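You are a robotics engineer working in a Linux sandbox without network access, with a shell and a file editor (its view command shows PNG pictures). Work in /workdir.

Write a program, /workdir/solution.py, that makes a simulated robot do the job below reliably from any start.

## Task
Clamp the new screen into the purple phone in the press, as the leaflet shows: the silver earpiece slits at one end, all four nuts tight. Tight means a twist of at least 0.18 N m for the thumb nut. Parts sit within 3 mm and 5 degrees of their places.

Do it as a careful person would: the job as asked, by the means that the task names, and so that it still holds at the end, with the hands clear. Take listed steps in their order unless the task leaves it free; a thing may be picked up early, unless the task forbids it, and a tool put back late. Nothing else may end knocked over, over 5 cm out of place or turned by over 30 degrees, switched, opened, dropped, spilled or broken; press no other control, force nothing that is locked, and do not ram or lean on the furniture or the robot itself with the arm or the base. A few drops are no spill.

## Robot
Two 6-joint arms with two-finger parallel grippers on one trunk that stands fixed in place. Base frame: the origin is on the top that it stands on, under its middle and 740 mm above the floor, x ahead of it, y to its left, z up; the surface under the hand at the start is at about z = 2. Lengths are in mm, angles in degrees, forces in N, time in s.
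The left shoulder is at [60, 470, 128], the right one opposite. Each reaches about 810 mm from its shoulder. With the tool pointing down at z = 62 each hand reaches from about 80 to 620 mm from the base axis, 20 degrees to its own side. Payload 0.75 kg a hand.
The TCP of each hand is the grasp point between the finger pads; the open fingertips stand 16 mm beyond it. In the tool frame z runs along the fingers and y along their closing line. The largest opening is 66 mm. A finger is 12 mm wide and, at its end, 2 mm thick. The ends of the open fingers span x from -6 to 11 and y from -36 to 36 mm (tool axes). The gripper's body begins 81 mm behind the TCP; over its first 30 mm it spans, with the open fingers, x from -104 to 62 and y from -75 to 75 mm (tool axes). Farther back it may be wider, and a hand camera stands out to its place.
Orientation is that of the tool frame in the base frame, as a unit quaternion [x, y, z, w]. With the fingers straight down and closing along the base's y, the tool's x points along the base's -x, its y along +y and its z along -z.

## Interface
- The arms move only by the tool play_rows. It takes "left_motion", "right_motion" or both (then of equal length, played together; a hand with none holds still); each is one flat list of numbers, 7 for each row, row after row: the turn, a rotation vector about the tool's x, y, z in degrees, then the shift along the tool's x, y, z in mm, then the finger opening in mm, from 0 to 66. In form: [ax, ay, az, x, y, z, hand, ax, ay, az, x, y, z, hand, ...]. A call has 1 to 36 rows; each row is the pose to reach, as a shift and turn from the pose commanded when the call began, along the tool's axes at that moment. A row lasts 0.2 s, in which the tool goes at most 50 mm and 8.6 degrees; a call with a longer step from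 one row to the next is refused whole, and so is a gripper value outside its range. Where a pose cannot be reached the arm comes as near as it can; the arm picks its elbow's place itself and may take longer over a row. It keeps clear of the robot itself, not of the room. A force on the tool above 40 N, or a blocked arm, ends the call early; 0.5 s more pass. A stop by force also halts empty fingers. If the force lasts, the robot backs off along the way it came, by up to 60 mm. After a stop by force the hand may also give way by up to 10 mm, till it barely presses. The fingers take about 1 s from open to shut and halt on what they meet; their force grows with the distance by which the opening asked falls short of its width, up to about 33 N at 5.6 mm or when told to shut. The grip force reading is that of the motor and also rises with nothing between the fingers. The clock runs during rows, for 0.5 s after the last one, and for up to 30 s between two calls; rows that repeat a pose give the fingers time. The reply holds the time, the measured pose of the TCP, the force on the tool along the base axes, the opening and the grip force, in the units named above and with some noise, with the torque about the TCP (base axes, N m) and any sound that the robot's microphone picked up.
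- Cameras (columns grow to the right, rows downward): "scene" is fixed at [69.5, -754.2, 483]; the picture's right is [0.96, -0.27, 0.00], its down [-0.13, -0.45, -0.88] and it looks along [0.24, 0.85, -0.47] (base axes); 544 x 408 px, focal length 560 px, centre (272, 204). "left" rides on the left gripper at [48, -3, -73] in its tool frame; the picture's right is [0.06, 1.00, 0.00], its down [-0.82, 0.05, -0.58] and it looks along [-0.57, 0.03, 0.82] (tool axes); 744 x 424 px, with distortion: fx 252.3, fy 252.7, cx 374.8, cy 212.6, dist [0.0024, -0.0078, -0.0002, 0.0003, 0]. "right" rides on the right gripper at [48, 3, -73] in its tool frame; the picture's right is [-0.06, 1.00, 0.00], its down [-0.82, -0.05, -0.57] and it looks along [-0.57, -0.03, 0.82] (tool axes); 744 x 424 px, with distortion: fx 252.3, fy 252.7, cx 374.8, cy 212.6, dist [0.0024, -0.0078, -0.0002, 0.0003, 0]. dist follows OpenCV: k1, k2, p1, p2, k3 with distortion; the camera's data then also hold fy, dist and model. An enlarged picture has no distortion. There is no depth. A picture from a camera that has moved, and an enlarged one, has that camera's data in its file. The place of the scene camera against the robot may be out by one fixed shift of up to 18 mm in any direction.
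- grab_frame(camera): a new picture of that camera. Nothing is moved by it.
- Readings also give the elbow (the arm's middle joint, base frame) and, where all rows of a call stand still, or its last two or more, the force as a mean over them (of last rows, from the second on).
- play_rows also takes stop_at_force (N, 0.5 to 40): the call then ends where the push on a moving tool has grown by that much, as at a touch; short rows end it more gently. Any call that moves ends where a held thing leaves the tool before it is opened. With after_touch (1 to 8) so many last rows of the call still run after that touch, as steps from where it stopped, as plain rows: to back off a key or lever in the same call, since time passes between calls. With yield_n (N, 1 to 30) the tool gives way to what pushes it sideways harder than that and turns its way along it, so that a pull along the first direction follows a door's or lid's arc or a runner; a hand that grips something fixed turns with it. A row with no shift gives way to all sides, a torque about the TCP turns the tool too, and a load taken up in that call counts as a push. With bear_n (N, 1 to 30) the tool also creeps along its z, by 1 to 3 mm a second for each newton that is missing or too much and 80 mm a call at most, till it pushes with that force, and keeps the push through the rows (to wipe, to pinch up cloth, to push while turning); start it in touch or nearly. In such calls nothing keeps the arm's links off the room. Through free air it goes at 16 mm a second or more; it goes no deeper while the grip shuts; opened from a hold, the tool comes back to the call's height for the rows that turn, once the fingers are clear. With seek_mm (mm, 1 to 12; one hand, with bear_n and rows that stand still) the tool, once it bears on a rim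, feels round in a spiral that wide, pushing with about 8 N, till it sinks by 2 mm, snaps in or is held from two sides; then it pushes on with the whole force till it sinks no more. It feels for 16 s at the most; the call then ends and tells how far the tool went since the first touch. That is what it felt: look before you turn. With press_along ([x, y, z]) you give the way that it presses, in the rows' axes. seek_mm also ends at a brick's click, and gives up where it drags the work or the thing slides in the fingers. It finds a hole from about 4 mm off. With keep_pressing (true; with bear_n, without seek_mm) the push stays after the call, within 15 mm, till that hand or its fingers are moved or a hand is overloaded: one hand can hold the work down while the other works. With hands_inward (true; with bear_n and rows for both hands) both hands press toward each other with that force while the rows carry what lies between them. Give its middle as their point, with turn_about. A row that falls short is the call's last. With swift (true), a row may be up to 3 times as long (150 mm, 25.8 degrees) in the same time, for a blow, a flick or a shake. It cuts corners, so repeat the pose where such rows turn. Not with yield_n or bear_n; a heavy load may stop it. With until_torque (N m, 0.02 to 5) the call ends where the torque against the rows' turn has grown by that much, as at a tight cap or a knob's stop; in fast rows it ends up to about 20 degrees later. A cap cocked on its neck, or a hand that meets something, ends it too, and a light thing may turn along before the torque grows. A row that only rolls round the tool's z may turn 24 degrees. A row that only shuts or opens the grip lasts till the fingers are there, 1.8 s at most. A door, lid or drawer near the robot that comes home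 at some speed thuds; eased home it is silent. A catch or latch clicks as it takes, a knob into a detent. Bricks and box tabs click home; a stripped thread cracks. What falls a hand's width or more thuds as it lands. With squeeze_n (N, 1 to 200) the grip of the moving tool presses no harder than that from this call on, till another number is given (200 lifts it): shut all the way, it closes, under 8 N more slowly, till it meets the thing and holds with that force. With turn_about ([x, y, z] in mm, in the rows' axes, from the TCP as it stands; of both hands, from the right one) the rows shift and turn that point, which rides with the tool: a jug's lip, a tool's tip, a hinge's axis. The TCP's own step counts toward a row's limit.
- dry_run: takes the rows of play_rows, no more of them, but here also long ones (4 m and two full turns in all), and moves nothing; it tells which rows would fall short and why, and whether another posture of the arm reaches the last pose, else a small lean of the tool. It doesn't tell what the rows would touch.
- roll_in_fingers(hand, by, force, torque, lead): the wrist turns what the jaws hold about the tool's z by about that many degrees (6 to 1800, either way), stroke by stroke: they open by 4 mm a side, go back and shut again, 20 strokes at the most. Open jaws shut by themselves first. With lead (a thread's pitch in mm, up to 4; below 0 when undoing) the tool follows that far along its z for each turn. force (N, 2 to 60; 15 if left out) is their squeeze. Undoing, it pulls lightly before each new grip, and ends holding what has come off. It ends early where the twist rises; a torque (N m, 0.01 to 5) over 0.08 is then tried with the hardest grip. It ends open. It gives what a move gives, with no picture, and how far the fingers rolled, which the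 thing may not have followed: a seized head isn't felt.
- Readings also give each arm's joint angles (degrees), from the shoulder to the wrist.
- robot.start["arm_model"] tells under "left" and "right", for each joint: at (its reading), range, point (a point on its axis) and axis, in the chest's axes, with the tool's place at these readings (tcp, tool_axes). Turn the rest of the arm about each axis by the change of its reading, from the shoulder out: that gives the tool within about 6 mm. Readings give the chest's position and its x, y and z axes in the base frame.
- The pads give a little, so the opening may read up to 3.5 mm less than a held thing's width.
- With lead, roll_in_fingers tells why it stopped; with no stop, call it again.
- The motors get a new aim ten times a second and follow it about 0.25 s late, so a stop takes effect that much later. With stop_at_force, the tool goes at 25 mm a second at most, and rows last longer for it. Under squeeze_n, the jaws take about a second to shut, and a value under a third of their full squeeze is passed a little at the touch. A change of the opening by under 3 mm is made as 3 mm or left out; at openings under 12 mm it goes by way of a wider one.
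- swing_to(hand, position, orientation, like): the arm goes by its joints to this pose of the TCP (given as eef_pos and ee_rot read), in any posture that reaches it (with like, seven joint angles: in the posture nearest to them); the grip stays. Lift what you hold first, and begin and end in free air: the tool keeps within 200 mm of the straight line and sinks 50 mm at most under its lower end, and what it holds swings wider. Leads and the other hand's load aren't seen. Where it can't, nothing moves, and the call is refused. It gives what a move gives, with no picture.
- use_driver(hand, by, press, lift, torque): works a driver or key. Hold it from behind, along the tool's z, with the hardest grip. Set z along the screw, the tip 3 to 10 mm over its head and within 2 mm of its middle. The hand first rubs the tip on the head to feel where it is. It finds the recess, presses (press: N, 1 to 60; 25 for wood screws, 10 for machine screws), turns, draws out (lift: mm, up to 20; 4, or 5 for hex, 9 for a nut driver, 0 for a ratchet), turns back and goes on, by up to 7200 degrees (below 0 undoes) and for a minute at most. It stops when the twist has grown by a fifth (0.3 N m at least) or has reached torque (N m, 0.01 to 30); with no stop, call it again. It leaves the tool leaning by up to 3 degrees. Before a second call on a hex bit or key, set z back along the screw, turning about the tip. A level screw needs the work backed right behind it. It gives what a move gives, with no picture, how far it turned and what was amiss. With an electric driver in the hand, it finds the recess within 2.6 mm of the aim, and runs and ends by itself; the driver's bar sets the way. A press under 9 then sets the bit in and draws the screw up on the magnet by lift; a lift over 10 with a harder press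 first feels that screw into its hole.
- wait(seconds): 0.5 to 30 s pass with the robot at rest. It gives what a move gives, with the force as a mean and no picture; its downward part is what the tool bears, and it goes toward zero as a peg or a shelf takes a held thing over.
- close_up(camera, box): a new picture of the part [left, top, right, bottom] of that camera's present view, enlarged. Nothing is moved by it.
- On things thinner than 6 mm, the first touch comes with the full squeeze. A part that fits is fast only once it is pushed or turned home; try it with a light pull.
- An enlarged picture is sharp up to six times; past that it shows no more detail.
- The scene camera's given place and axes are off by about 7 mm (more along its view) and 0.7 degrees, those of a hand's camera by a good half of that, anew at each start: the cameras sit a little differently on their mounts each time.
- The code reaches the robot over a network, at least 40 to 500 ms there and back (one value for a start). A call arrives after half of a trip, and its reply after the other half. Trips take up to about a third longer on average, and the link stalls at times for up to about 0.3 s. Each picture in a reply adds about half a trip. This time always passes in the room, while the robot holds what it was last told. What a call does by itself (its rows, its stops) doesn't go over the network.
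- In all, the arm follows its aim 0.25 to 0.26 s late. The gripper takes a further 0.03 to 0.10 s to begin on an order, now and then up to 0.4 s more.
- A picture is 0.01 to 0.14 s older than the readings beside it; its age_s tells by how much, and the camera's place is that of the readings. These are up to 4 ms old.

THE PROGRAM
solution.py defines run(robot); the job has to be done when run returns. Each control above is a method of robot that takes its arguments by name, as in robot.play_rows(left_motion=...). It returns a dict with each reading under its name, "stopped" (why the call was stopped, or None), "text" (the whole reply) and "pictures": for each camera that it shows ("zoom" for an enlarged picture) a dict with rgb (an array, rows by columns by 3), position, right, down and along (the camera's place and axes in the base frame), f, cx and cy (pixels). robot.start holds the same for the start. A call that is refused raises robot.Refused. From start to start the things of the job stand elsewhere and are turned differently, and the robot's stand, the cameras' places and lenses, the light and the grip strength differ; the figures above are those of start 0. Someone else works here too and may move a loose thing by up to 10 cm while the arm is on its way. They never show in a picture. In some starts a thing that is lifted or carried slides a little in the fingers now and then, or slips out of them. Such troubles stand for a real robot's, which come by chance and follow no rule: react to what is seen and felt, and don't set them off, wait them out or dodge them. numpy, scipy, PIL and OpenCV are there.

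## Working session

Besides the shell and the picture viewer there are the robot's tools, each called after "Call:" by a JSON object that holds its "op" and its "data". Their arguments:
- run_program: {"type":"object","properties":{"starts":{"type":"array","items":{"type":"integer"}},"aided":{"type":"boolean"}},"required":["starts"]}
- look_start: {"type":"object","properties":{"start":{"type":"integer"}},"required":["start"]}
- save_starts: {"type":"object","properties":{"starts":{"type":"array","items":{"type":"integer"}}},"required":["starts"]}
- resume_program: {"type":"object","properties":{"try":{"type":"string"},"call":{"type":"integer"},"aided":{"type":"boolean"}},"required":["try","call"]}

Start 0 reads:
t: 0.0
left_eef_pos: [374.7, 184.9, 214.2]
left_ee_rot: [0.002, 1.0, 0.007, -0.008]
left_force: [0.0, -0.8, -1.6]
left_wrist_torque: [0.01, -0.01, -0.05]
left_grip_width: 66.0
left_grasp_force: 0.1
left_joint angles: [42.2, 13.7, 0.0, 74.7, 0.0, 92.8, 41.9]
left_elbow: [155.1, 382.8, 404.9]
right_eef_pos: [280.4, -62.1, 245.2]
right_ee_rot: [-0.003, 1.0, -0.01, -0.005]
right_force: [-0.2, -1.1, 0.0]
right_wrist_torque: [0.02, 0.01, 0.02]
right_grip_width: 66.0
right_grasp_force: 0.0
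right_joint angles: [61.6, 23.8, 0.0, 53.4, 0.1, 104.1, 61.1]
right_elbow: [144.0, -316.1, 378.0]
chest position: [-0.0, -0.1, 128.0]
chest axes: [[1.0, 0.0004, 0.0], [-0.0004, 1.0, 0.0], [0.0, 0.0, 1.0]]
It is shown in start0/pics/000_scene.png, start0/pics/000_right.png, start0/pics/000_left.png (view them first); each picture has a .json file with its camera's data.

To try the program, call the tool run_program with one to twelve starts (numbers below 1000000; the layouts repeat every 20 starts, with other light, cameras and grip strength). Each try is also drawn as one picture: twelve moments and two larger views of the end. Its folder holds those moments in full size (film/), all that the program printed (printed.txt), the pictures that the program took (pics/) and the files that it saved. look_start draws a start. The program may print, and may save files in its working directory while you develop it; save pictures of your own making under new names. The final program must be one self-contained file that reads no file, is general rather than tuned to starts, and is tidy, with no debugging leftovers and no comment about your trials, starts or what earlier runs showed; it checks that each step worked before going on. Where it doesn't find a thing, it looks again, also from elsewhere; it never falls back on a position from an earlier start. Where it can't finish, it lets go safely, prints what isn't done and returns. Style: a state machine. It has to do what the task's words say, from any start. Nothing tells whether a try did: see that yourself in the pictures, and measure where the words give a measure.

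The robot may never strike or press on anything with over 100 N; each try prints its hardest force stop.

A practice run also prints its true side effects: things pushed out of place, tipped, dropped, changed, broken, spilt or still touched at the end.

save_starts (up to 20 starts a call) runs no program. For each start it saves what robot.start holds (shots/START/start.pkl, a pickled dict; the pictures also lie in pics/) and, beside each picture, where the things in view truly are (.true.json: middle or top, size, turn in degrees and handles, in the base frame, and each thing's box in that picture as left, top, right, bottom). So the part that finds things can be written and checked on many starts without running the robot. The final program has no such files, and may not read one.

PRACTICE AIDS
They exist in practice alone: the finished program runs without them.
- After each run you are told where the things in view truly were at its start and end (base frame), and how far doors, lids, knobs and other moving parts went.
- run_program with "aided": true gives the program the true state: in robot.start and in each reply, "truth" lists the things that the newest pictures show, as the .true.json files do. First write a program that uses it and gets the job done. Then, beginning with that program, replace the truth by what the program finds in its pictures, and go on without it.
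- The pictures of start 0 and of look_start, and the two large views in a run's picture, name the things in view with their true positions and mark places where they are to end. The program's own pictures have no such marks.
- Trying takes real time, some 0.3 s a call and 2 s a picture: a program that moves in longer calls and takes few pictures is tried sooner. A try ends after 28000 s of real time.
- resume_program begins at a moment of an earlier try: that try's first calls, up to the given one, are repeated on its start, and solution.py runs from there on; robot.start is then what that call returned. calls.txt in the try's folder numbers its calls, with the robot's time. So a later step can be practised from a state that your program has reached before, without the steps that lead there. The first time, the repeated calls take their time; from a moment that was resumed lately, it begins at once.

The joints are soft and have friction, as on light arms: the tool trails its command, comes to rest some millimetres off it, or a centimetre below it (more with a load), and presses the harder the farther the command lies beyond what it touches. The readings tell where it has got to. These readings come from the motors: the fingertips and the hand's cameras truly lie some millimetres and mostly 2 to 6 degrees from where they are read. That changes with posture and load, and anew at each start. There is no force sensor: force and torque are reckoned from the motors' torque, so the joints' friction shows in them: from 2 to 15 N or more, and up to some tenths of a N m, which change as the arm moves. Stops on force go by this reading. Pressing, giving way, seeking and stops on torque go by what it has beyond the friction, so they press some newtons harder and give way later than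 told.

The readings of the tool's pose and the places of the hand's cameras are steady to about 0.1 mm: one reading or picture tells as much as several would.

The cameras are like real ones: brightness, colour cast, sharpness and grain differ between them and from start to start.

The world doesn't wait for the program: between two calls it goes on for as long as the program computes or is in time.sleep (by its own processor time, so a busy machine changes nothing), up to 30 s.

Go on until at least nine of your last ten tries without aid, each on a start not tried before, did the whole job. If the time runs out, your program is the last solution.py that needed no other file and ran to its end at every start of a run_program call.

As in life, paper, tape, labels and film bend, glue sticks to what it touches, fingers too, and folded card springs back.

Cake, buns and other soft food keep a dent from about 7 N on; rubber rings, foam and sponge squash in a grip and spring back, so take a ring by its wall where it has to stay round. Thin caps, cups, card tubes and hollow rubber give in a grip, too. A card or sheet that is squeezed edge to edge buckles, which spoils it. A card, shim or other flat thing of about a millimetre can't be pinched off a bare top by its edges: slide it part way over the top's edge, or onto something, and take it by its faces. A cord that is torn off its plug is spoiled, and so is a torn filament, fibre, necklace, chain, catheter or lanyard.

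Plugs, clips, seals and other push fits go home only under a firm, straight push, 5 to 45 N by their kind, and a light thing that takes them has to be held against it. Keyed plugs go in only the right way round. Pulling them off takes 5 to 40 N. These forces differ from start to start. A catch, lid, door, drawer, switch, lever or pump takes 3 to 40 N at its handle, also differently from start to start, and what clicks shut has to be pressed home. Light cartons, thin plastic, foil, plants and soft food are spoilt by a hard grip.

```bash
cd /workdir; ls -laR . | head -50; cat start0/pics/*.json; nproc; free -g; python3 -c "import cv2, scipy, numpy; print(cv2.__version__, scipy.__version__, numpy.__version__)"
```

```text
.:
total 16
drwxr-xr-x  4 agent agent 4096 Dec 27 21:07 .
drwxr-xr-x 22 root  root  4096 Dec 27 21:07 ..
drwxr-xr-x  2 agent agent 4096 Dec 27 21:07 pics
drwxr-xr-x  3 agent agent 4096 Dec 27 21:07 start0

./pics:
total 8
drwxr-xr-x 2 agent agent 4096 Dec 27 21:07 .
drwxr-xr-x 4 agent agent 4096 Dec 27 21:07 ..

./start0:
total 12
drwxr-xr-x 3 agent agent 4096 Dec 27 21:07 .
drwxr-xr-x 4 agent agent 4096 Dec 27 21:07 ..
drwxr-xr-x 2 agent agent 4096 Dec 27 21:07 pics

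./start0/pics:
total 1200
drwxr-xr-x 2 agent agent   4096 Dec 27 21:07 .
drwxr-xr-x 3 agent agent   4096 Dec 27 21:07 ..
-rw-r--r-- 1 agent agent    272 Jan  1  1970 000_left.json
-rw-r--r-- 1 agent agent 428610 Jan  1  1970 000_left.png
-rw-r--r-- 1 agent agent    276 Jan  1  1970 000_right.json
-rw-r--r-- 1 agent agent 439576 Jan  1  1970 000_right.png
-rw-r--r-- 1 agent agent    195 Jan  1  1970 000_scene.json
-rw-r--r-- 1 agent agent 335270 Jan  1  1970 000_scene.png
{"position": [327.4, 181.3, 287.7], "right": [-0.0559, 0.9983, 0.0151], "down": [0.8266, 0.0378, 0.5615], "along": [0.56, 0.0439, -0.8274], "f": 252.3, "cx": 374.8, "cy": 212.6, "fy": 252.7, "dist": [0.0024, -0.0078, -0.0002, 0.0003, 0], "model": "radial", "age_s": 0.015}{"position": [233.8, -58.6, 318.8], "right": [0.0523, 0.9985, -0.0189], "down": [0.8243, -0.0325, 0.5652], "along": [0.5637, -0.0452, -0.8247], "f": 252.3, "cx": 374.8, "cy": 212.6, "fy": 252.7, "dist": [0.0024, -0.0078, -0.0002, 0.0003, 0], "model": "radial", "age_s": 0.022}{"position": [69.5, -754.2, 483.0], "right": [0.9619, -0.2732, 0.0], "down": [-0.1281, -0.4508, -0.8834], "along": [0.2414, 0.8498, -0.4686], "f": 560.5, "cx": 272.0, "cy": 204.0, "age_s": 0.033}2
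               total        used        free      shared  buff/cache   available
Mem:               3           0           3           0           0           3
Swap:              0           0           0
4.12.0 1.16.1 2.3.5
```

View /workdir/start0/pics/000_scene.png

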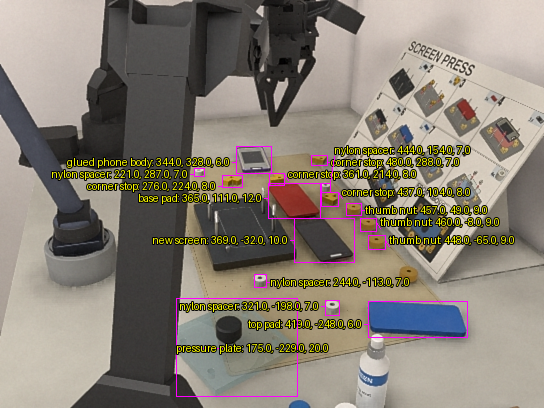

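View /workdir/start0/pics/000_right.png

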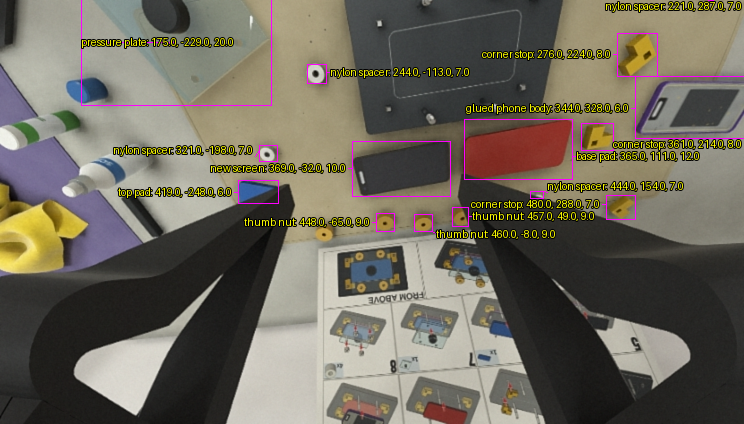

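View /workdir/start0/pics/000_left.png

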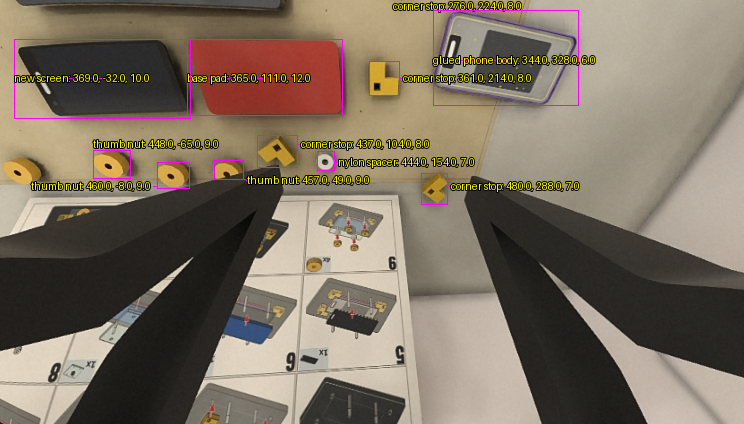

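Call:
{"op": "save_starts", "data": {"starts": [0,1,2,3,4,5,6,7,8,9,10,11,12,13,14,15,16,17,18,19]}}

```text
shots/0: start.pkl, pics/000_scene.true.json, pics/000_right.true.json, pics/000_left.true.json
shots/1: start.pkl, pics/000_scene.true.json, pics/000_right.true.json, pics/000_left.true.json
shots/2: start.pkl, pics/000_scene.true.json, pics/000_right.true.json, pics/000_left.true.json
shots/3: start.pkl, pics/000_scene.true.json, pics/000_right.true.json, pics/000_left.true.json
shots/4: start.pkl, pics/000_scene.true.json, pics/000_right.true.json, pics/000_left.true.json
shots/5: start.pkl, pics/000_scene.true.json, pics/000_right.true.json, pics/000_left.true.json
shots/6: start.pkl, pics/000_scene.true.json, pics/000_right.true.json, pics/000_left.true.json
shots/7: start.pkl, pics/000_scene.true.json, pics/000_right.true.json, pics/000_left.true.json
shots/8: start.pkl, pics/000_scene.true.json, pics/000_right.true.json, pics/000_left.true.json
shots/9: start.pkl, pics/000_scene.true.json, pics/000_right.true.json, pics/000_left.true.json
shots/10: start.pkl, pics/000_scene.true.json, pics/000_right.true.json, pics/000_left.true.json
shots/11: start.pkl, pics/000_scene.true.json, pics/000_right.true.json, pics/000_left.true.json
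shots/12: start.pkl, pics/000_scene.true.json, pics/000_right.true.json, pics/000_left.true.json
shots/13: start.pkl, pics/000_scene.true.json, pics/000_right.true.json, pics/000_left.true.json
shots/14: start.pkl, pics/000_scene.true.json, pics/000_right.true.json, pics/000_left.true.json
shots/15: start.pkl, pics/000_scene.true.json, pics/000_right.true.json, pics/000_left.true.json
shots/16: start.pkl, pics/000_scene.true.json, pics/000_right.true.json, pics/000_left.true.json
shots/17: start.pkl, pics/000_scene.true.json, pics/000_right.true.json, pics/000_left.true.json
shots/18: start.pkl, pics/000_scene.true.json, pics/000_right.true.json, pics/000_left.true.json
shots/19: start.pkl, pics/000_scene.true.json, pics/000_right.true.json, pics/000_left.true.json
```

Call:
{"op": "look_start", "data": {"start": 1}}

```text
t: 0.0
left_eef_pos: [344.6, 308.0, 282.7]
left_ee_rot: [0.001, 1.0, 0.004, -0.009]
left_force: [-0.2, 0.1, 0.6]
left_wrist_torque: [0.0, 0.02, 0.03]
left_grip_width: 66.1
left_grasp_force: 0.0
left_joint angles: [29.6, -4.5, 0.0, 84.7, 0.0, 100.9, 29.4]
left_elbow: [90.8, 452.1, 432.0]
right_eef_pos: [286.8, -17.8, 255.5]
right_ee_rot: [-0.005, 1.0, -0.009, -0.004]
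right_force: [-0.4, 0.6, -0.2]
right_wrist_torque: [0.08, -0.05, 0.01]
right_grip_width: 66.1
right_grasp_force: 0.1
right_joint angles: [63.4, 45.5, 0.0, 12.5, 0.0, 123.2, 62.8]
right_elbow: [175.0, -240.8, 295.9]
chest position: [-0.0, 0.0, 127.9]
chest axes: [[1.0, 0.0004, 0.0], [-0.0004, 1.0, 0.0], [0.0, 0.0, 1.0]]
pictures: runs/002_start1/pics/000_scene.png, runs/002_start1/pics/000_right.png, runs/002_start1/pics/000_left.png
```

```bash
cd /workdir; ls shots/0 shots/0/pics; cat shots/0/pics/000_scene.true.json; echo; python3 -c "
import pickle
d=pickle.load(open('shots/0/start.pkl','rb'))
for k,v in d.items():
    if k=='pictures':
        for c,p in v.items(): print(c,{a:(b if a!='rgb' else b.shape) for a,b in p.items()})
    else: print(k,v)
"
```

```text
shots/0:
pics
start.pkl

shots/0/pics:
000_left.json
000_left.png
000_left.true.json
000_right.json
000_right.png
000_right.true.json
000_scene.json
000_scene.png
000_scene.true.json
{"time_s": 0.0, "things": [{"name": "corner stop", "centre": [361.0, 214.0, 8.0], "size": [27.0, 27.0, 11.0], "yaw": -88.0, "tilt": 0, "foot_top_z": [2.0, 13.0], "box": [269, 173, 284, 185]}, {"name": "corner stop", "centre": [437.0, 104.0, 8.0], "size": [27.0, 27.0, 11.0], "yaw": 122.0, "tilt": 0, "foot_top_z": [2.0, 13.0], "box": [321, 192, 338, 206]}, {"name": "corner stop", "centre": [480.0, 288.0, 7.0], "size": [27.0, 27.0, 11.0], "yaw": -128.0, "tilt": 5, "foot_top_z": [0.0, 14.0], "box": [311, 155, 327, 165]}, {"name": "corner stop", "centre": [276.0, 224.0, 8.0], "size": [27.0, 27.0, 11.0], "yaw": 40.0, "tilt": 0, "foot_top_z": [2.0, 13.0], "box": [222, 175, 242, 187]}, {"name": "base pad", "centre": [365.0, 111.0, 12.0], "size": [125.0, 59.0, 5.0], "yaw": -88.0, "tilt": 0, "foot_top_z": [9.0, 14.0], "box": [268, 183, 320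, 218]}, {"name": "glued phone body", "centre": [344.0, 328.0, 6.0], "size": [126.0, 60.0, 8.0], "yaw": -96.0, "tilt": 0, "foot_top_z": [2.0, 10.0], "box": [236, 146, 271, 173]}, {"name": "new screen", "centre": [369.0, -32.0, 10.0], "size": [123.0, 57.0, 3.0], "yaw": -88.0, "tilt": 0, "foot_top_z": [9.0, 12.0], "box": [294, 218, 354, 262]}, {"name": "top pad", "centre": [419.0, -248.0, 6.0], "size": [120.0, 56.0, 8.0], "yaw": 160.0, "tilt": 0, "foot_top_z": [2.0, 10.0], "box": [368, 301, 467, 337]}, {"name": "pressure plate", "centre": [175.0, -229.0, 20.0], "size": [120.0, 116.0, 35.0], "yaw": -68.0, "tilt": 0, "foot_top_z": [2.0, 37.0], "box": [176, 298, 297, 396]}, {"name": "nylon spacer", "centre": [444.0, 154.0, 7.0], "size": [18.0, 18.0, 10.0], "yaw": 106.0, "tilt": 0, "foot_top_z": [2.0, 12.0], "box": [321, 183, 330, 192]}, {"name": "nylon spacer", "centre": [221.0, 287.0, 7.0], "size": [18.0, 18.0, 10.0], "yaw": -163.0, "tilt": 0, "foot_top_z": [2.0, 12.0], "box": [194, 168, 204, 176]}, {"name": "nylon spacer", "centre": [244.0, -113.0, 7.0], "size": [18.0, 18.0, 10.0], "yaw": -107.0, "tilt": 0, "foot_top_z": [2.0, 12.0], "box": [254, 274, 266, 287]}, {"name": "nylon spacer", "centre": [321.0, -198.0, 7.0], "size": [18.0, 18.0, 10.0], "yaw": -167.0, "tilt": 0, "foot_top_z": [2.0, 12.0], "box": [325, 300, 339, 315]}, {"name": "thumb nut", "centre": [457.0, 49.0, 9.0], "size": [26.0, 26.0, 14.0], "yaw": -97.0, "tilt": 0, "foot_top_z": [2.0, 16.0], "box": [346, 203, 361, 215]}, {"name": "thumb nut", "centre": [460.0, -8.0, 9.0], "size": [26.0, 26.0, 14.0], "yaw": -85.0, "tilt": 0, "foot_top_z": [2.0, 16.0], "box": [360, 218, 376, 231]}, {"name": "thumb nut", "centre": [448.0, -65.0, 9.0], "size": [26.0, 26.0, 14.0], "yaw": -121.0, "tilt": 0, "foot_top_z": [2.0, 16.0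], "box": [368, 235, 385, 249]}]}
stopped None
text t: 0.0
left_eef_pos: [374.7, 184.9, 214.2]
left_ee_rot: [0.002, 1.0, 0.007, -0.008]
left_force: [0.0, -0.8, -1.6]
left_wrist_torque: [0.01, -0.01, -0.05]
left_grip_width: 66.0
left_grasp_force: 0.1
left_joint angles: [42.2, 13.7, 0.0, 74.7, 0.0, 92.8, 41.9]
left_elbow: [155.1, 382.8, 404.9]
right_eef_pos: [280.4, -62.1, 245.2]
right_ee_rot: [-0.003, 1.0, -0.01, -0.005]
right_force: [-0.2, -1.1, 0.0]
right_wrist_torque: [0.02, 0.01, 0.02]
right_grip_width: 66.0
right_grasp_force: 0.0
right_joint angles: [61.6, 23.8, 0.0, 53.4, 0.1, 104.1, 61.1]
right_elbow: [144.0, -316.1, 378.0]
chest position: [-0.0, -0.1, 128.0]
chest axes: [[1.0, 0.0004, 0.0], [-0.0004, 1.0, 0.0], [0.0, 0.0, 1.0]]
t 0.0
left_eef_pos [374.7, 184.9, 214.2]
left_ee_rot [0.002, 1.0, 0.007, -0.008]
left_force [0.0, -0.8, -1.6]
left_wrist_torque [0.01, -0.01, -0.05]
left_grip_width 66.0
left_grasp_force 0.1
left_joint angles [42.2, 13.7, 0.0, 74.7, 0.0, 92.8, 41.9]
left_elbow [155.1, 382.8, 404.9]
right_eef_pos [280.4, -62.1, 245.2]
right_ee_rot [-0.003, 1.0, -0.01, -0.005]
right_force [-0.2, -1.1, 0.0]
right_wrist_torque [0.02, 0.01, 0.02]
right_grip_width 66.0
right_grasp_force 0.0
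right_joint angles [61.6, 23.8, 0.0, 53.4, 0.1, 104.1, 61.1]
right_elbow [144.0, -316.1, 378.0]
chest position [-0.0, -0.1, 128.0]
chest axes [[1.0, 0.0004, 0.0], [-0.0004, 1.0, 0.0], [0.0, 0.0, 1.0]]
scene {'position': array([  69.5, -754.2,  483. ]), 'right': array([ 0.9619, -0.2732,  0.    ]), 'down': array([-0.1281, -0.4508, -0.8834]), 'along': array([ 0.2414,  0.8498, -0.4686]), 'f': 560.5, 'cx': 272.0, 'cy': 204.0, 'age_s': 0.033, 'rgb': (408, 544, 3)}
right {'position': array([233.8, -58.6, 318.8]), 'right': array([ 0.0523,  0.9985, -0.0189]), 'down': array([ 0.8243, -0.0325,  0.5652]), 'along': array([ 0.5637, -0.0452, -0.8247]), 'f': 252.3, 'cx': 374.8, 'cy': 212.6, 'fy': 252.7, 'dist': array([ 0.0024, -0.0078, -0.0002,  0.0003,  0.    ]), 'model': 'radial', 'age_s': 0.022, 'rgb': (424, 744, 3)}
left {'position': array([327.4, 181.3, 287.7]), 'right': array([-0.0559,  0.9983,  0.0151]), 'down': array([0.8266, 0.0378, 0.5615]), 'along': array([ 0.56  ,  0.0439, -0.8274]), 'f': 252.3, 'cx': 374.8, 'cy': 212.6, 'fy': 252.7, 'dist': array([ 0.0024, -0.0078, -0.0002,  0.0003,  0.    ]), 'model': 'radial', 'age_s': 0.015, 'rgb': (424, 744, 3)}
arm_model {'left': {'at': [42.18, 13.73, 0.0, 74.67, 0.03, 92.8, 41.91], 'range': [[-175.0, 175.0], [-104.0, 70.0], [0.0, 0.0], [2.0, 178.0], [-175.0, 175.0], [-105.0, 126.0], [-175.0, 175.0]], 'point': [[60.0, 470.0, -48.0], [60.0, 470.0, 0.0], [60.0, 470.0, 0.0], [155.6, 383.3, 277.3], [303.8, 249.1, 282.9], [377.9, 182.0, 285.7], [376.2, 183.4, 180.9]], 'axis': [[0.0, 0.0, -1.0], [0.6714, 0.7411, 0.0], [0.0, 0.0, 0.0], [0.6714, 0.7411, 0.0], [-0.7408, 0.6712, -0.0278], [0.6714, 0.7411, -0.0005], [0.016, -0.0138, 0.9998]], 'slides': [False, False, False, False, False, False, False], 'tcp': [374.8, 184.7, 86.0], 'tool_axes': [[-0.9999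, 0.0038, 0.0153], [0.004, 0.9999, 0.0137], [-0.0152, 0.0138, -0.9998]]}, 'right': {'at': [61.58, 23.8, 0.0, 53.4, 0.07, 104.07, 61.13], 'range': [[-175.0, 175.0], [-104.0, 70.0], [0.0, 0.0], [2.0, 178.0], [-175.0, 175.0], [-105.0, 126.0], [-175.0, 175.0]], 'point': [[60.0, -470.0, -48.0], [60.0, -470.0, 0.0], [60.0, -470.0, 0.0], [143.5, -315.6, 250.5], [236.4, -144.1, 294.8], [282.8, -58.3, 317.0], [281.6, -60.3, 212.2]], 'axis': [[0.0, 0.0, 1.0], [-0.8795, 0.4759, 0.0], [0.0, 0.0, 0.0], [-0.8795, 0.4759, 0.0], [0.4641, 0.8576, 0.2216], [-0.8796, 0.4757, 0.0013], [-0.0116, -0.0189, -0.9998]], 'slides': [False, False, False, False, False, False, False], 'tcp': [280.5, -62.1, 117.3], 'tool_axes': [[-0.9999, -0.0072, 0.011], [-0.0074, 0.9998, -0.0188], [-0.0108, -0.0188, -0.9998]]}}
```

```bash
cd /workdir; mkdir -p tmp; python3 -c "
import cv2, numpy as np
for g in range(2):
    ims=[cv2.imread(f'shots/{i}/pics/000_scene.png') for i in range(g*9,g*9+9)]
    m=np.vstack([np.hstack(ims[r*3:r*3+3]) for r in range(3)])
    cv2.imwrite(f'tmp/scenes{g}.png',m)
"
```

```text
(no output)
```

View /workdir/tmp/scenes0.png

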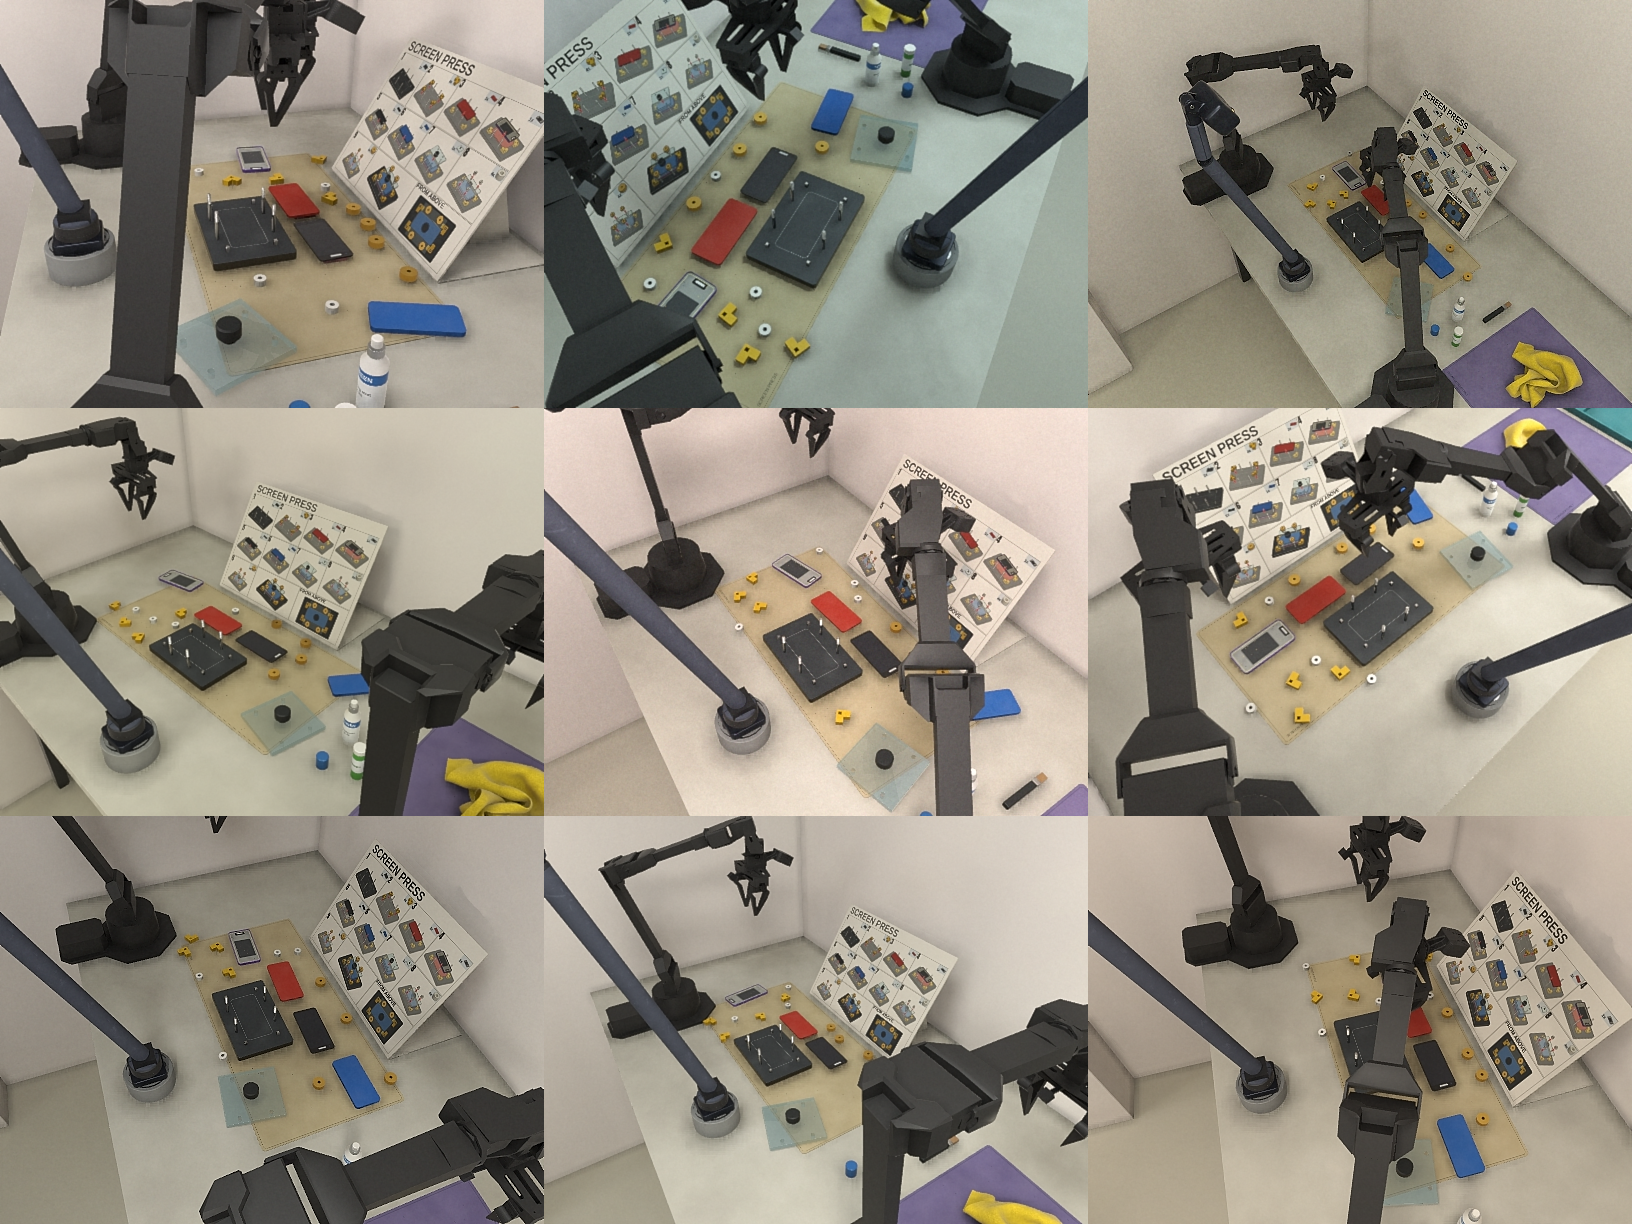

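View /workdir/tmp/scenes1.png

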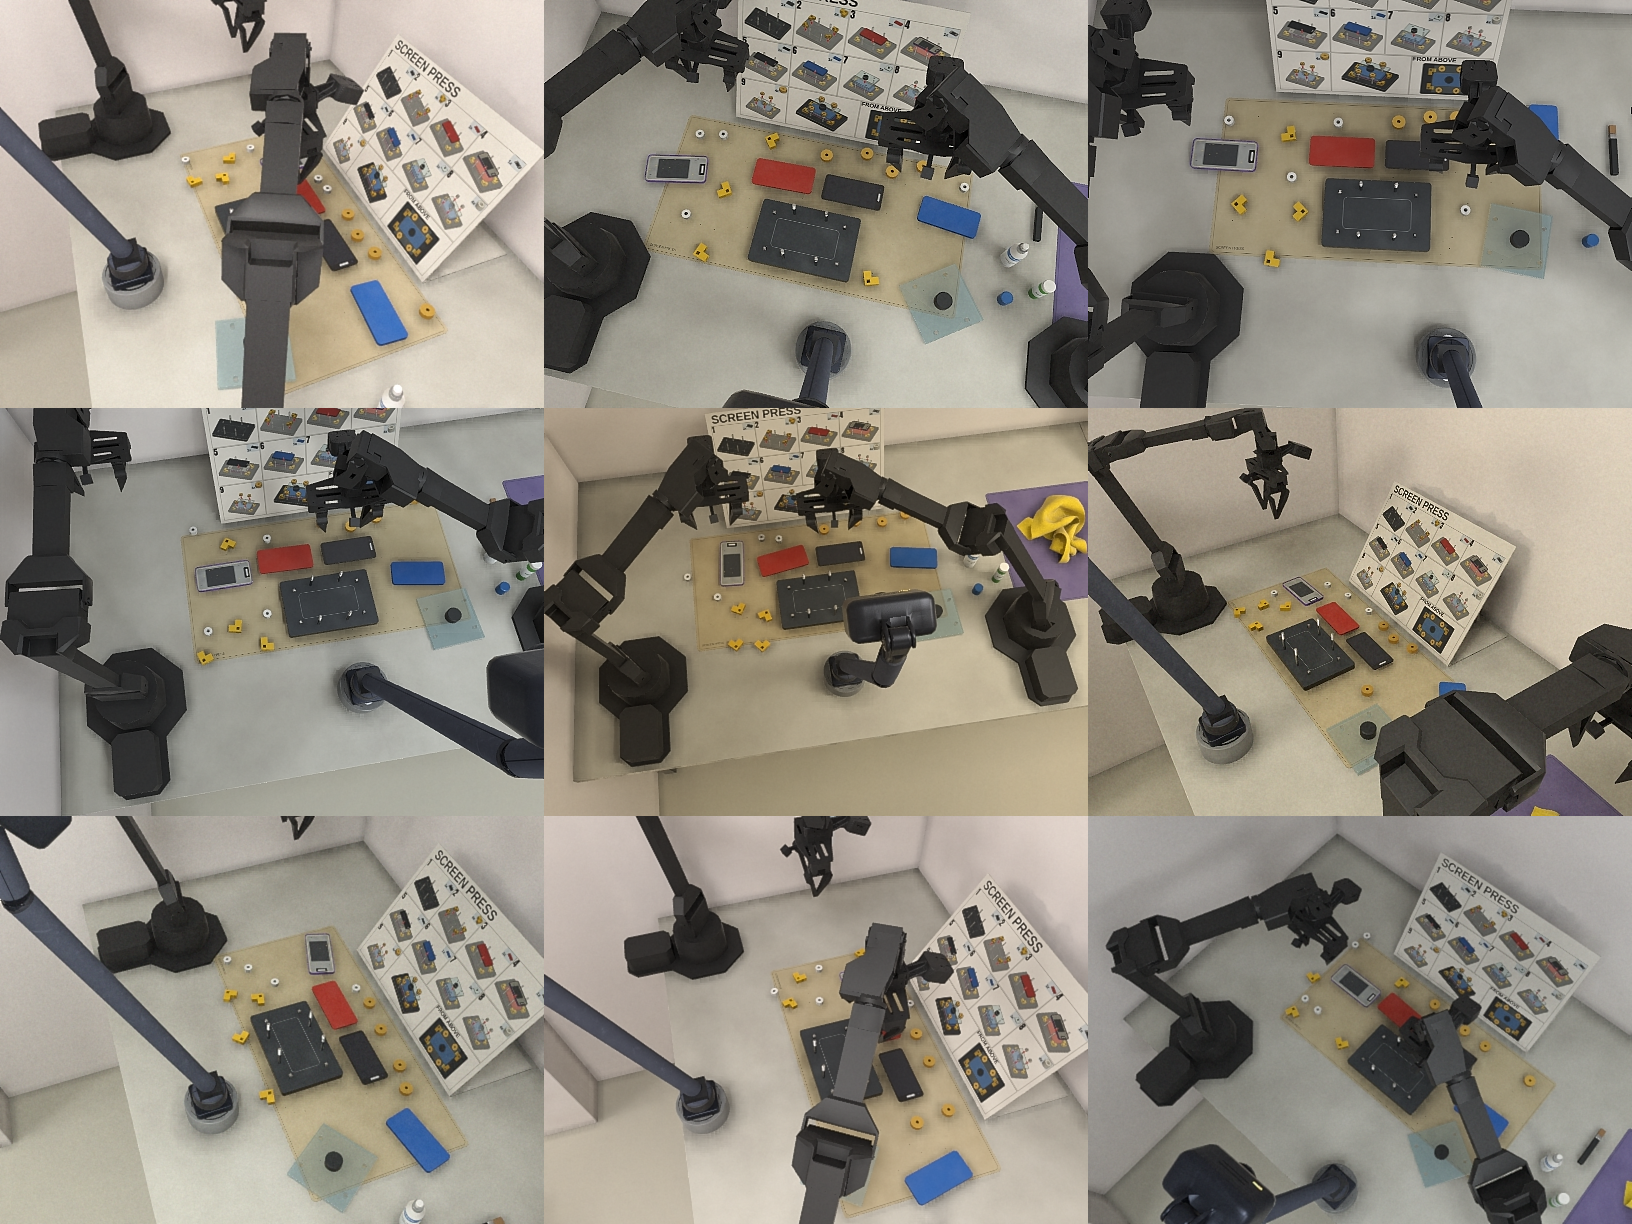

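```bash
cd /workdir; python3 -c "
import json,pickle
for s in range(20):
    seen={}
    for c in ['scene','left','right']:
        for t in json.load(open(f'shots/{s}/pics/000_{c}.true.json'))['things']:
            seen[(t['name'],tuple(t['centre']))]=t
    d=pickle.load(open(f'shots/{s}/start.pkl','rb'))
    print('start',s,d['left_eef_pos'],d['right_eef_pos'],d['chest position'], d['arm_model']['left']['point'][1])
    by={}
    for (n,c),t in seen.items(): by.setdefault(n,[]).append((int(c[0]),int(c[1]),int(c[2]),int(t['yaw']))+((('tilt',t['tilt']),) if t['tilt'] else ()))
    for n in sorted(by): print('   ',n,by[n], [t['size'] for (m,c),t in seen.items() if m==n][0])
" > tmp/truth.txt; head -120 tmp/truth.txt; grep -h -o '"name": "[^"]*"' shots/*/pics/*.true.json | sort | uniq -c
```

```text
start 0 [374.7, 184.9, 214.2] [280.4, -62.1, 245.2] [-0.0, -0.1, 128.0] [60.0, 470.0, 0.0]
    base pad [(365, 111, 12, -88)] [125.0, 59.0, 5.0]
    corner stop [(361, 214, 8, -88), (437, 104, 8, 122), (480, 288, 7, -128, ('tilt', 5)), (276, 224, 8, 40)] [27.0, 27.0, 11.0]
    glued phone body [(344, 328, 6, -96)] [126.0, 60.0, 8.0]
    new screen [(369, -32, 10, -88)] [123.0, 57.0, 3.0]
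    nylon spacer [(444, 154, 7, 106), (221, 287, 7, -163), (244, -113, 7, -107), (321, -198, 7, -167)] [18.0, 18.0, 10.0]
    pressure plate [(175, -229, 20, -68)] [120.0, 116.0, 35.0]
    thumb nut [(457, 49, 9, -97), (460, -8, 9, -85), (448, -65, 9, -121)] [26.0, 26.0, 14.0]
    top pad [(419, -248, 6, 160)] [120.0, 56.0, 8.0]
start 1 [344.6, 308.0, 282.7] [286.8, -17.8, 255.5] [-0.0, 0.0, 127.9] [60.0, 470.0, 0.0]
    base pad [(320, 102, 12, -90)] [125.0, 59.0, 5.0]
    corner stop [(401, 170, 8, 142), (116, 225, 8, 64), (231, 228, 8, -11), (172, 273, 8, -92)] [27.0, 27.0, 11.0]
    glued phone body [(308, 258, 6, -96)] [126.0, 60.0, 8.0]
    new screen [(315, -41, 10, -90)] [123.0, 57.0, 3.0]
    nylon spacer [(401, 7, 7, 16), (171, 226, 7, -106), (215, 178, 7, 154), (373, 241, 7, 36)] [18.0, 18.0, 10.0]
    pressure plate [(157, -213, 20, 105)] [120.0, 116.0, 35.0]
    thumb nut [(399, 79, 9, -95), (257, -142, 9, -86), (393, -66, 9, -103)] [26.0, 26.0, 14.0]
    top pad [(283, -244, 6, -82)] [120.0, 56.0, 8.0]
start 2 [301.6, 330.7, 257.9] [286.4, -6.3, 211.8] [0.1, 0.2, 128.0] [60.0, 470.0, 0.0]
    base pad [(370, 102, 12, -90)] [125.0, 59.0, 5.0]
    corner stop [(234, 175, 8, -46), (178, 213, 8, 15), (291, 187, 8, -31), (226, 279, 8, -154)] [27.0, 27.0, 11.0]
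    glued phone body [(355, 252, 6, -90)] [126.0, 60.0, 8.0]
    new screen [(370, -42, 10, -90)] [123.0, 57.0, 3.0]
    nylon spacer [(275, 294, 7, -141), (440, 224, 7, -173), (415, 338, 7, -163)] [18.0, 18.0, 10.0]
    pressure plate [(226, -248, 20, 41)] [120.0, 116.0, 35.0]
    thumb nut [(439, 37, 9, 131), (449, -29, 9, -35), (434, -178, 9, -71), (409, -285, 8, -84, ('tilt', 11))] [26.0, 26.0, 14.0]
    top pad [(370, -185, 6, -90)] [120.0, 56.0, 8.0]
start 3 [345.2, 464.5, 236.0] [394.8, -469.3, 202.2] [0.1, -0.0, 127.8] [60.0, 470.0, 0.0]
    base pad [(370, 202, 12, -90)] [125.0, 59.0, 5.0]
    corner stop [(328, 293, 8, 89), (190, 284, 8, -52), (229, 447, 7, 94, ('tilt', 5)), (206, 363, 8, 140)] [27.0, 27.0, 11.0]
    glued phone body [(428, 436, 6, 100)] [126.0, 60.0, 8.0]
    new screen [(374, 51, 10, -89)] [123.0, 57.0, 3.0]
    nylon spacer [(254, 392, 7, 173), (431, 205, 7, 163), (260, 322, 7, -76), (286, 263, 7, 3)] [18.0, 18.0, 10.0]
    pressure plate [(241, -147, 20, -13)] [120.0, 116.0, 35.0]
    thumb nut [(461, 86, 9, -92), (324, -42, 9, -87), (454, -17, 9, -84)] [26.0, 26.0, 14.0]
    top pad [(430, -185, 6, 143, ('tilt', 2))] [120.0, 56.0, 8.0]
start 4 [389.2, 404.3, 295.1] [349.9, -25.5, 211.6] [-0.0, -0.1, 127.8] [60.0, 470.0, 0.0]
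    base pad [(317, 158, 12, -86)] [125.0, 59.0, 5.0]
    corner stop [(170, -82, 8, 51), (153, 323, 8, 61), (177, 265, 8, 50), (212, 365, 8, 105)] [27.0, 27.0, 11.0]
    glued phone body [(317, 334, 6, -75)] [126.0, 60.0, 8.0]
    new screen [(320, 8, 10, -90)] [123.0, 57.0, 3.0]
    nylon spacer [(108, 236, 6, 44, ('tilt', 10)), (407, 366, 7, 160), (385, 165, 7, 23), (410, 212, 7, -157)] [18.0, 18.0, 10.0]
    pressure plate [(175, -199, 20, 105)] [120.0, 116.0, 35.0]
    thumb nut [(401, 43, 9, -63), (342, -91, 9, -98), (379, -43, 9, -79)] [26.0, 26.0, 14.0]
    top pad [(423, -210, 6, 156)] [120.0, 56.0, 8.0]
start 5 [313.3, 328.3, 303.1] [287.3, 9.4, 213.9] [0.1, 0.1, 128.0] [60.0, 470.0, 0.0]
    base pad [(370, 102, 12, -90)] [125.0, 59.0, 5.0]
    corner stop [(209, 170, 8, 90), (436, 254, 8, 171), (186, 282, 8, 50), (250, 249, 8, 22)] [27.0, 27.0, 11.0]
    glued phone body [(355, 252, 6, -90)] [126.0, 60.0, 8.0]
    new screen [(370, -45, 10, -88)] [123.0, 57.0, 3.0]
    nylon spacer [(262, 346, 6, 166, ('tilt', 8)), (258, 192, 7, 24), (156, 136, 6, 141, ('tilt', 8)), (434, 179, 7, -29)] [18.0, 18.0, 10.0]
    pressure plate [(218, -238, 20, 170)] [120.0, 116.0, 35.0]
    thumb nut [(440, 106, 9, -98), (334, -170, 9, -55), (439, -116, 9, 86)] [26.0, 26.0, 14.0]
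    top pad [(434, -250, 6, 163)] [120.0, 56.0, 8.0]
start 6 [289.1, 426.2, 310.2] [394.6, -469.2, 202.1] [0.2, -0.0, 128.0] [60.0, 470.0, 0.0]
    base pad [(367, 162, 12, -95)] [125.0, 59.0, 5.0]
    corner stop [(248, 238, 8, 2), (247, 337, 8, 14), (196, 401, 7, -159, ('tilt', 5)), (163, 350, 8, 7)] [27.0, 27.0, 11.0]
    glued phone body [(316, 319, 6, 84)] [126.0, 60.0, 8.0]
    new screen [(370, -2, 10, -93)] [123.0, 57.0, 3.0]
    nylon spacer [(176, 253, 7, 145), (388, 263, 7, -65), (158, 4, 6, -118, ('tilt', 10)), (441, 251, 7, -101)] [18.0, 18.0, 10.0]
    pressure plate [(182, -110, 20, 171)] [120.0, 116.0, 35.0]
    thumb nut [(448, 127, 9, -76), (454, 0, 9, -165), (322, -135, 9, -80)] [26.0, 26.0, 14.0]
    top pad [(398, -155, 6, 89)] [120.0, 56.0, 8.0]
start 7 [287.0, 367.8, 311.6] [394.6, -470.0, 202.1] [-0.1, -0.1, 127.9] [60.0, 470.0, 0.0]
    base pad [(320, 202, 12, -90)] [125.0, 59.0, 5.0]
    corner stop [(116, 352, 8, 15), (248, 297, 8, -16), (125, 262, 8, 76), (357, 353, 8, -81)] [27.0, 27.0, 11.0]
    glued phone body [(266, 432, 6, -172)] [126.0, 60.0, 8.0]
    new screen [(320, 58, 10, -90)] [123.0, 57.0, 3.0]
    nylon spacer [(345, 307, 7, 3), (397, 400, 7, -21), (342, -109, 7, 100), (182, 328, 7, -16)] [18.0, 18.0, 10.0]
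    pressure plate [(135, -100, 20, -18)] [120.0, 116.0, 35.0]
    thumb nut [(390, 140, 9, -166), (381, 85, 9, -21), (405, -10, 9, -24)] [26.0, 26.0, 14.0]
    top pad [(416, -182, 6, 162, ('tilt', 3))] [120.0, 56.0, 8.0]
start 8 [310.4, 280.7, 261.7] [287.0, 3.9, 211.7] [-0.0, 0.0, 127.8] [60.0, 470.0, 0.0]
    base pad [(370, 102, 12, -90)] [125.0, 59.0, 5.0]
    corner stop [(479, 279, 7, -125, ('tilt', 5)), (162, 220, 8, -52), (290, 317, 8, -19), (257, 201, 8, 147)] [27.0, 27.0, 11.0]
    glued phone body [(380, 273, 6, -104)] [126.0, 60.0, 8.0]
    new screen [(370, -42, 10, -90)] [123.0, 57.0, 3.0]
    nylon spacer [(163, 328, 7, 122), (309, 164, 7, 114), (155, 112, 6, -159, ('tilt', 8)), (435, 147, 7, 100)] [18.0, 18.0, 10.0]
    pressure plate [(228, -244, 20, 76)] [120.0, 116.0, 35.0]
    thumb nut [(454, 83, 9, 126), (452, -37, 9, -79), (458, -97, 9, -80)] [26.0, 26.0, 14.0]
    top pad [(352, -225, 6, 88)] [120.0, 56.0, 8.0]
start 9 [315.8, 312.3, 278.0] [287.1, -14.4, 212.5] [-0.1, -0.2, 128.0] [60.0, 470.0, 0.0]
    base pad [(370, 102, 12, -90)] [125.0, 59.0, 5.0]
    corner stop [(229, 214, 8, -9), (169, 230, 8, -170), (380, 309, 8, -59), (265, 278, 8, -111)] [27.0, 27.0, 11.0]
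    glued phone body [(391, 220, 6, 1)] [126.0, 60.0, 8.0]
    new screen [(369, -42, 10, -89)] [123.0, 57.0, 3.0]
    nylon spacer [(323, 295, 7, 53), (169, 304, 7, -55), (432, 102, 7, -118), (428, 140, 7, 8)] [18.0, 18.0, 10.0]
    pressure plate [(155, -197, 19, -15, ('tilt', 1))] [120.0, 116.0, 35.0]
    thumb nut [(436, 16, 9, -97), (427, -42, 9, -93), (437, -93, 9, -95)] [26.0, 26.0, 14.0]
    top pad [(380, -205, 6, -94)] [120.0, 56.0, 8.0]
start 10 [389.8, 297.6, 214.4] [273.5, -90.1, 275.8] [-0.0, 0.0, 128.0] [60.0, 470.0, 0.0]
    base pad [(324, 154, 12, -88)] [125.0, 59.0, 5.0]
    corner stop [(154, -61, 8, 108), (399, 196, 8, 37), (267, 267, 8, -147), (131, 269, 8, 71)] [27.0, 27.0, 11.0]
    glued phone body [(292, 376, 6, -79)] [126.0, 60.0, 8.0]
    new screen [(320, 8, 10, -90)] [123.0, 57.0, 3.0]
    nylon spacer [(389, 303, 7, 145), (380, 352, 7, 163), (200, 325, 7, 149), (382, -213, 7, -136)] [18.0, 18.0, 10.0]
    pressure plate [(136, -198, 20, -56)] [120.0, 116.0, 35.0]
    thumb nut [(388, 78, 9, -156), (411, -4, 9, -90), (382, -62, 9, -45)] [26.0, 26.0, 14.0]
    top pad [(312, -191, 6, -97)] [120.0, 56.0, 8.0]
start 11 [310.1, 441.3, 309.8] [287.8, 7.6, 212.3] [0.0, -0.1, 128.0] [60.0, 470.0, 0.0]
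    base pad [(370, 202, 12, -90)] [125.0, 59.0, 5.0]
    corner stop [(402, 309, 8, -169), (257, 386, 8, 45), (159, 318, 7, 82, ('tilt', 6)), (249, 278, 8, -134)] [27.0, 27.0, 11.0]
    glued phone body [(354, 429, 6, -91)] [126.0, 60.0, 8.0]
    new screen [(370, 58, 10, -90)] [123.0, 57.0, 3.0]
    nylon spacer [(316, 295, 7, 115), (267, -35, 7, 55), (424, 427, 7, -105), (430, 213, 7, 44)] [18.0, 18.0, 10.0]
    pressure plate [(214, -131, 20, 171)] [120.0, 116.0, 35.0]
    thumb nut [(435, 96, 9, -90), (447, 35, 9, -86), (390, -40, 9, -74)] [26.0, 26.0, 14.0]
    top pad [(426, -186, 6, -179, ('tilt', 3))] [120.0, 56.0, 8.0]
start 12 [404.0, 440.6, 265.6] [287.9, 7.4, 212.6] [-0.0, 0.0, 127.9] [60.0, 470.0, 0.0]
    base pad [(322, 107, 12, -91)] [125.0, 59.0, 5.0]
    corner stop [(123, 315, 8, 109), (130, 179, 8, 83), (379, 231, 8, -35), (181, 242, 8, 168)] [27.0, 27.0, 11.0]
    glued phone body [(305, 252, 6, -90)] [126.0, 60.0, 8.0]
    new screen [(320, -42, 10, -90)] [123.0, 57.0, 3.0]
    nylon spacer [(431, 308, 6, 88, ('tilt', 8)), (198, 168, 7, -73), (178, 303, 7, -153), (381, 139, 7, 2)] [18.0, 18.0, 10.0]
    pressure plate [(122, -229, 20, 4)] [120.0, 116.0, 35.0]
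    thumb nut [(400, 6, 9, -100), (379, -60, 9, -98), (393, -125, 9, -104)] [26.0, 26.0, 14.0]
    top pad [(239, -188, 6, -99)] [120.0, 56.0, 8.0]
start 13 [268.7, 230.8, 312.6] [286.2, -9.5, 211.7] [0.0, 0.1, 127.9] [60.0, 470.0, 0.0]
    base pad [(321, 106, 12, -81)] [125.0, 59.0, 5.0]
    corner stop [(116, 246, 8, 136), (176, 168, 8, -76), (106, 183, 7, 129, ('tilt', 5)), (208, 231, 8, 151)] [27.0, 27.0, 11.0]
     60 "name": "base pad"
    240 "name": "corner stop"
     60 "name": "glued phone body"
     60 "name": "new screen"
    237 "name": "nylon spacer"
     60 "name": "pressure plate"
    183 "name": "thumb nut"
     60 "name": "top pad"
```

```bash
cd /workdir; cat > solution.py <<'EOF'
import numpy as np, cv2, pickle
def save(name, p):
    cv2.imwrite(name + '.png', p['rgb'][:, :, ::-1])
def run(robot):
    print(robot.start.get('truth'))
    print([a for a in dir(robot) if not a.startswith('__')])
    boxes = [(380, 30, 470, 120), (440, 60, 544, 150), (340, 90, 430, 170), (400, 110, 510, 200), (320, 130, 420, 220), (380, 170, 480, 260), (180, 170, 310, 280)]
    for i, b in enumerate(boxes):
        r = robot.close_up(camera='scene', box=list(b))
        if i == 0: print({k: v for k, v in r.items() if k != 'pictures'})
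        p = r['pictures']['zoom']
        print({k: (v if k != 'rgb' else v.shape) for k, v in p.items()})
        save('z%d' % i, p)
    boxes = [(320, 230, 520, 424), (330, 0, 570, 140), (60, 0, 280, 110), (600, 20, 744, 150)]
    for i, b in enumerate(boxes):
        r = robot.close_up(camera='right', box=list(b))
        p = r['pictures']['zoom']
        print({k: (v if k != 'rgb' else v.shape) for k, v in p.items()})
        save('r%d' % i, p)
EOF
```

```text
(no output)
```

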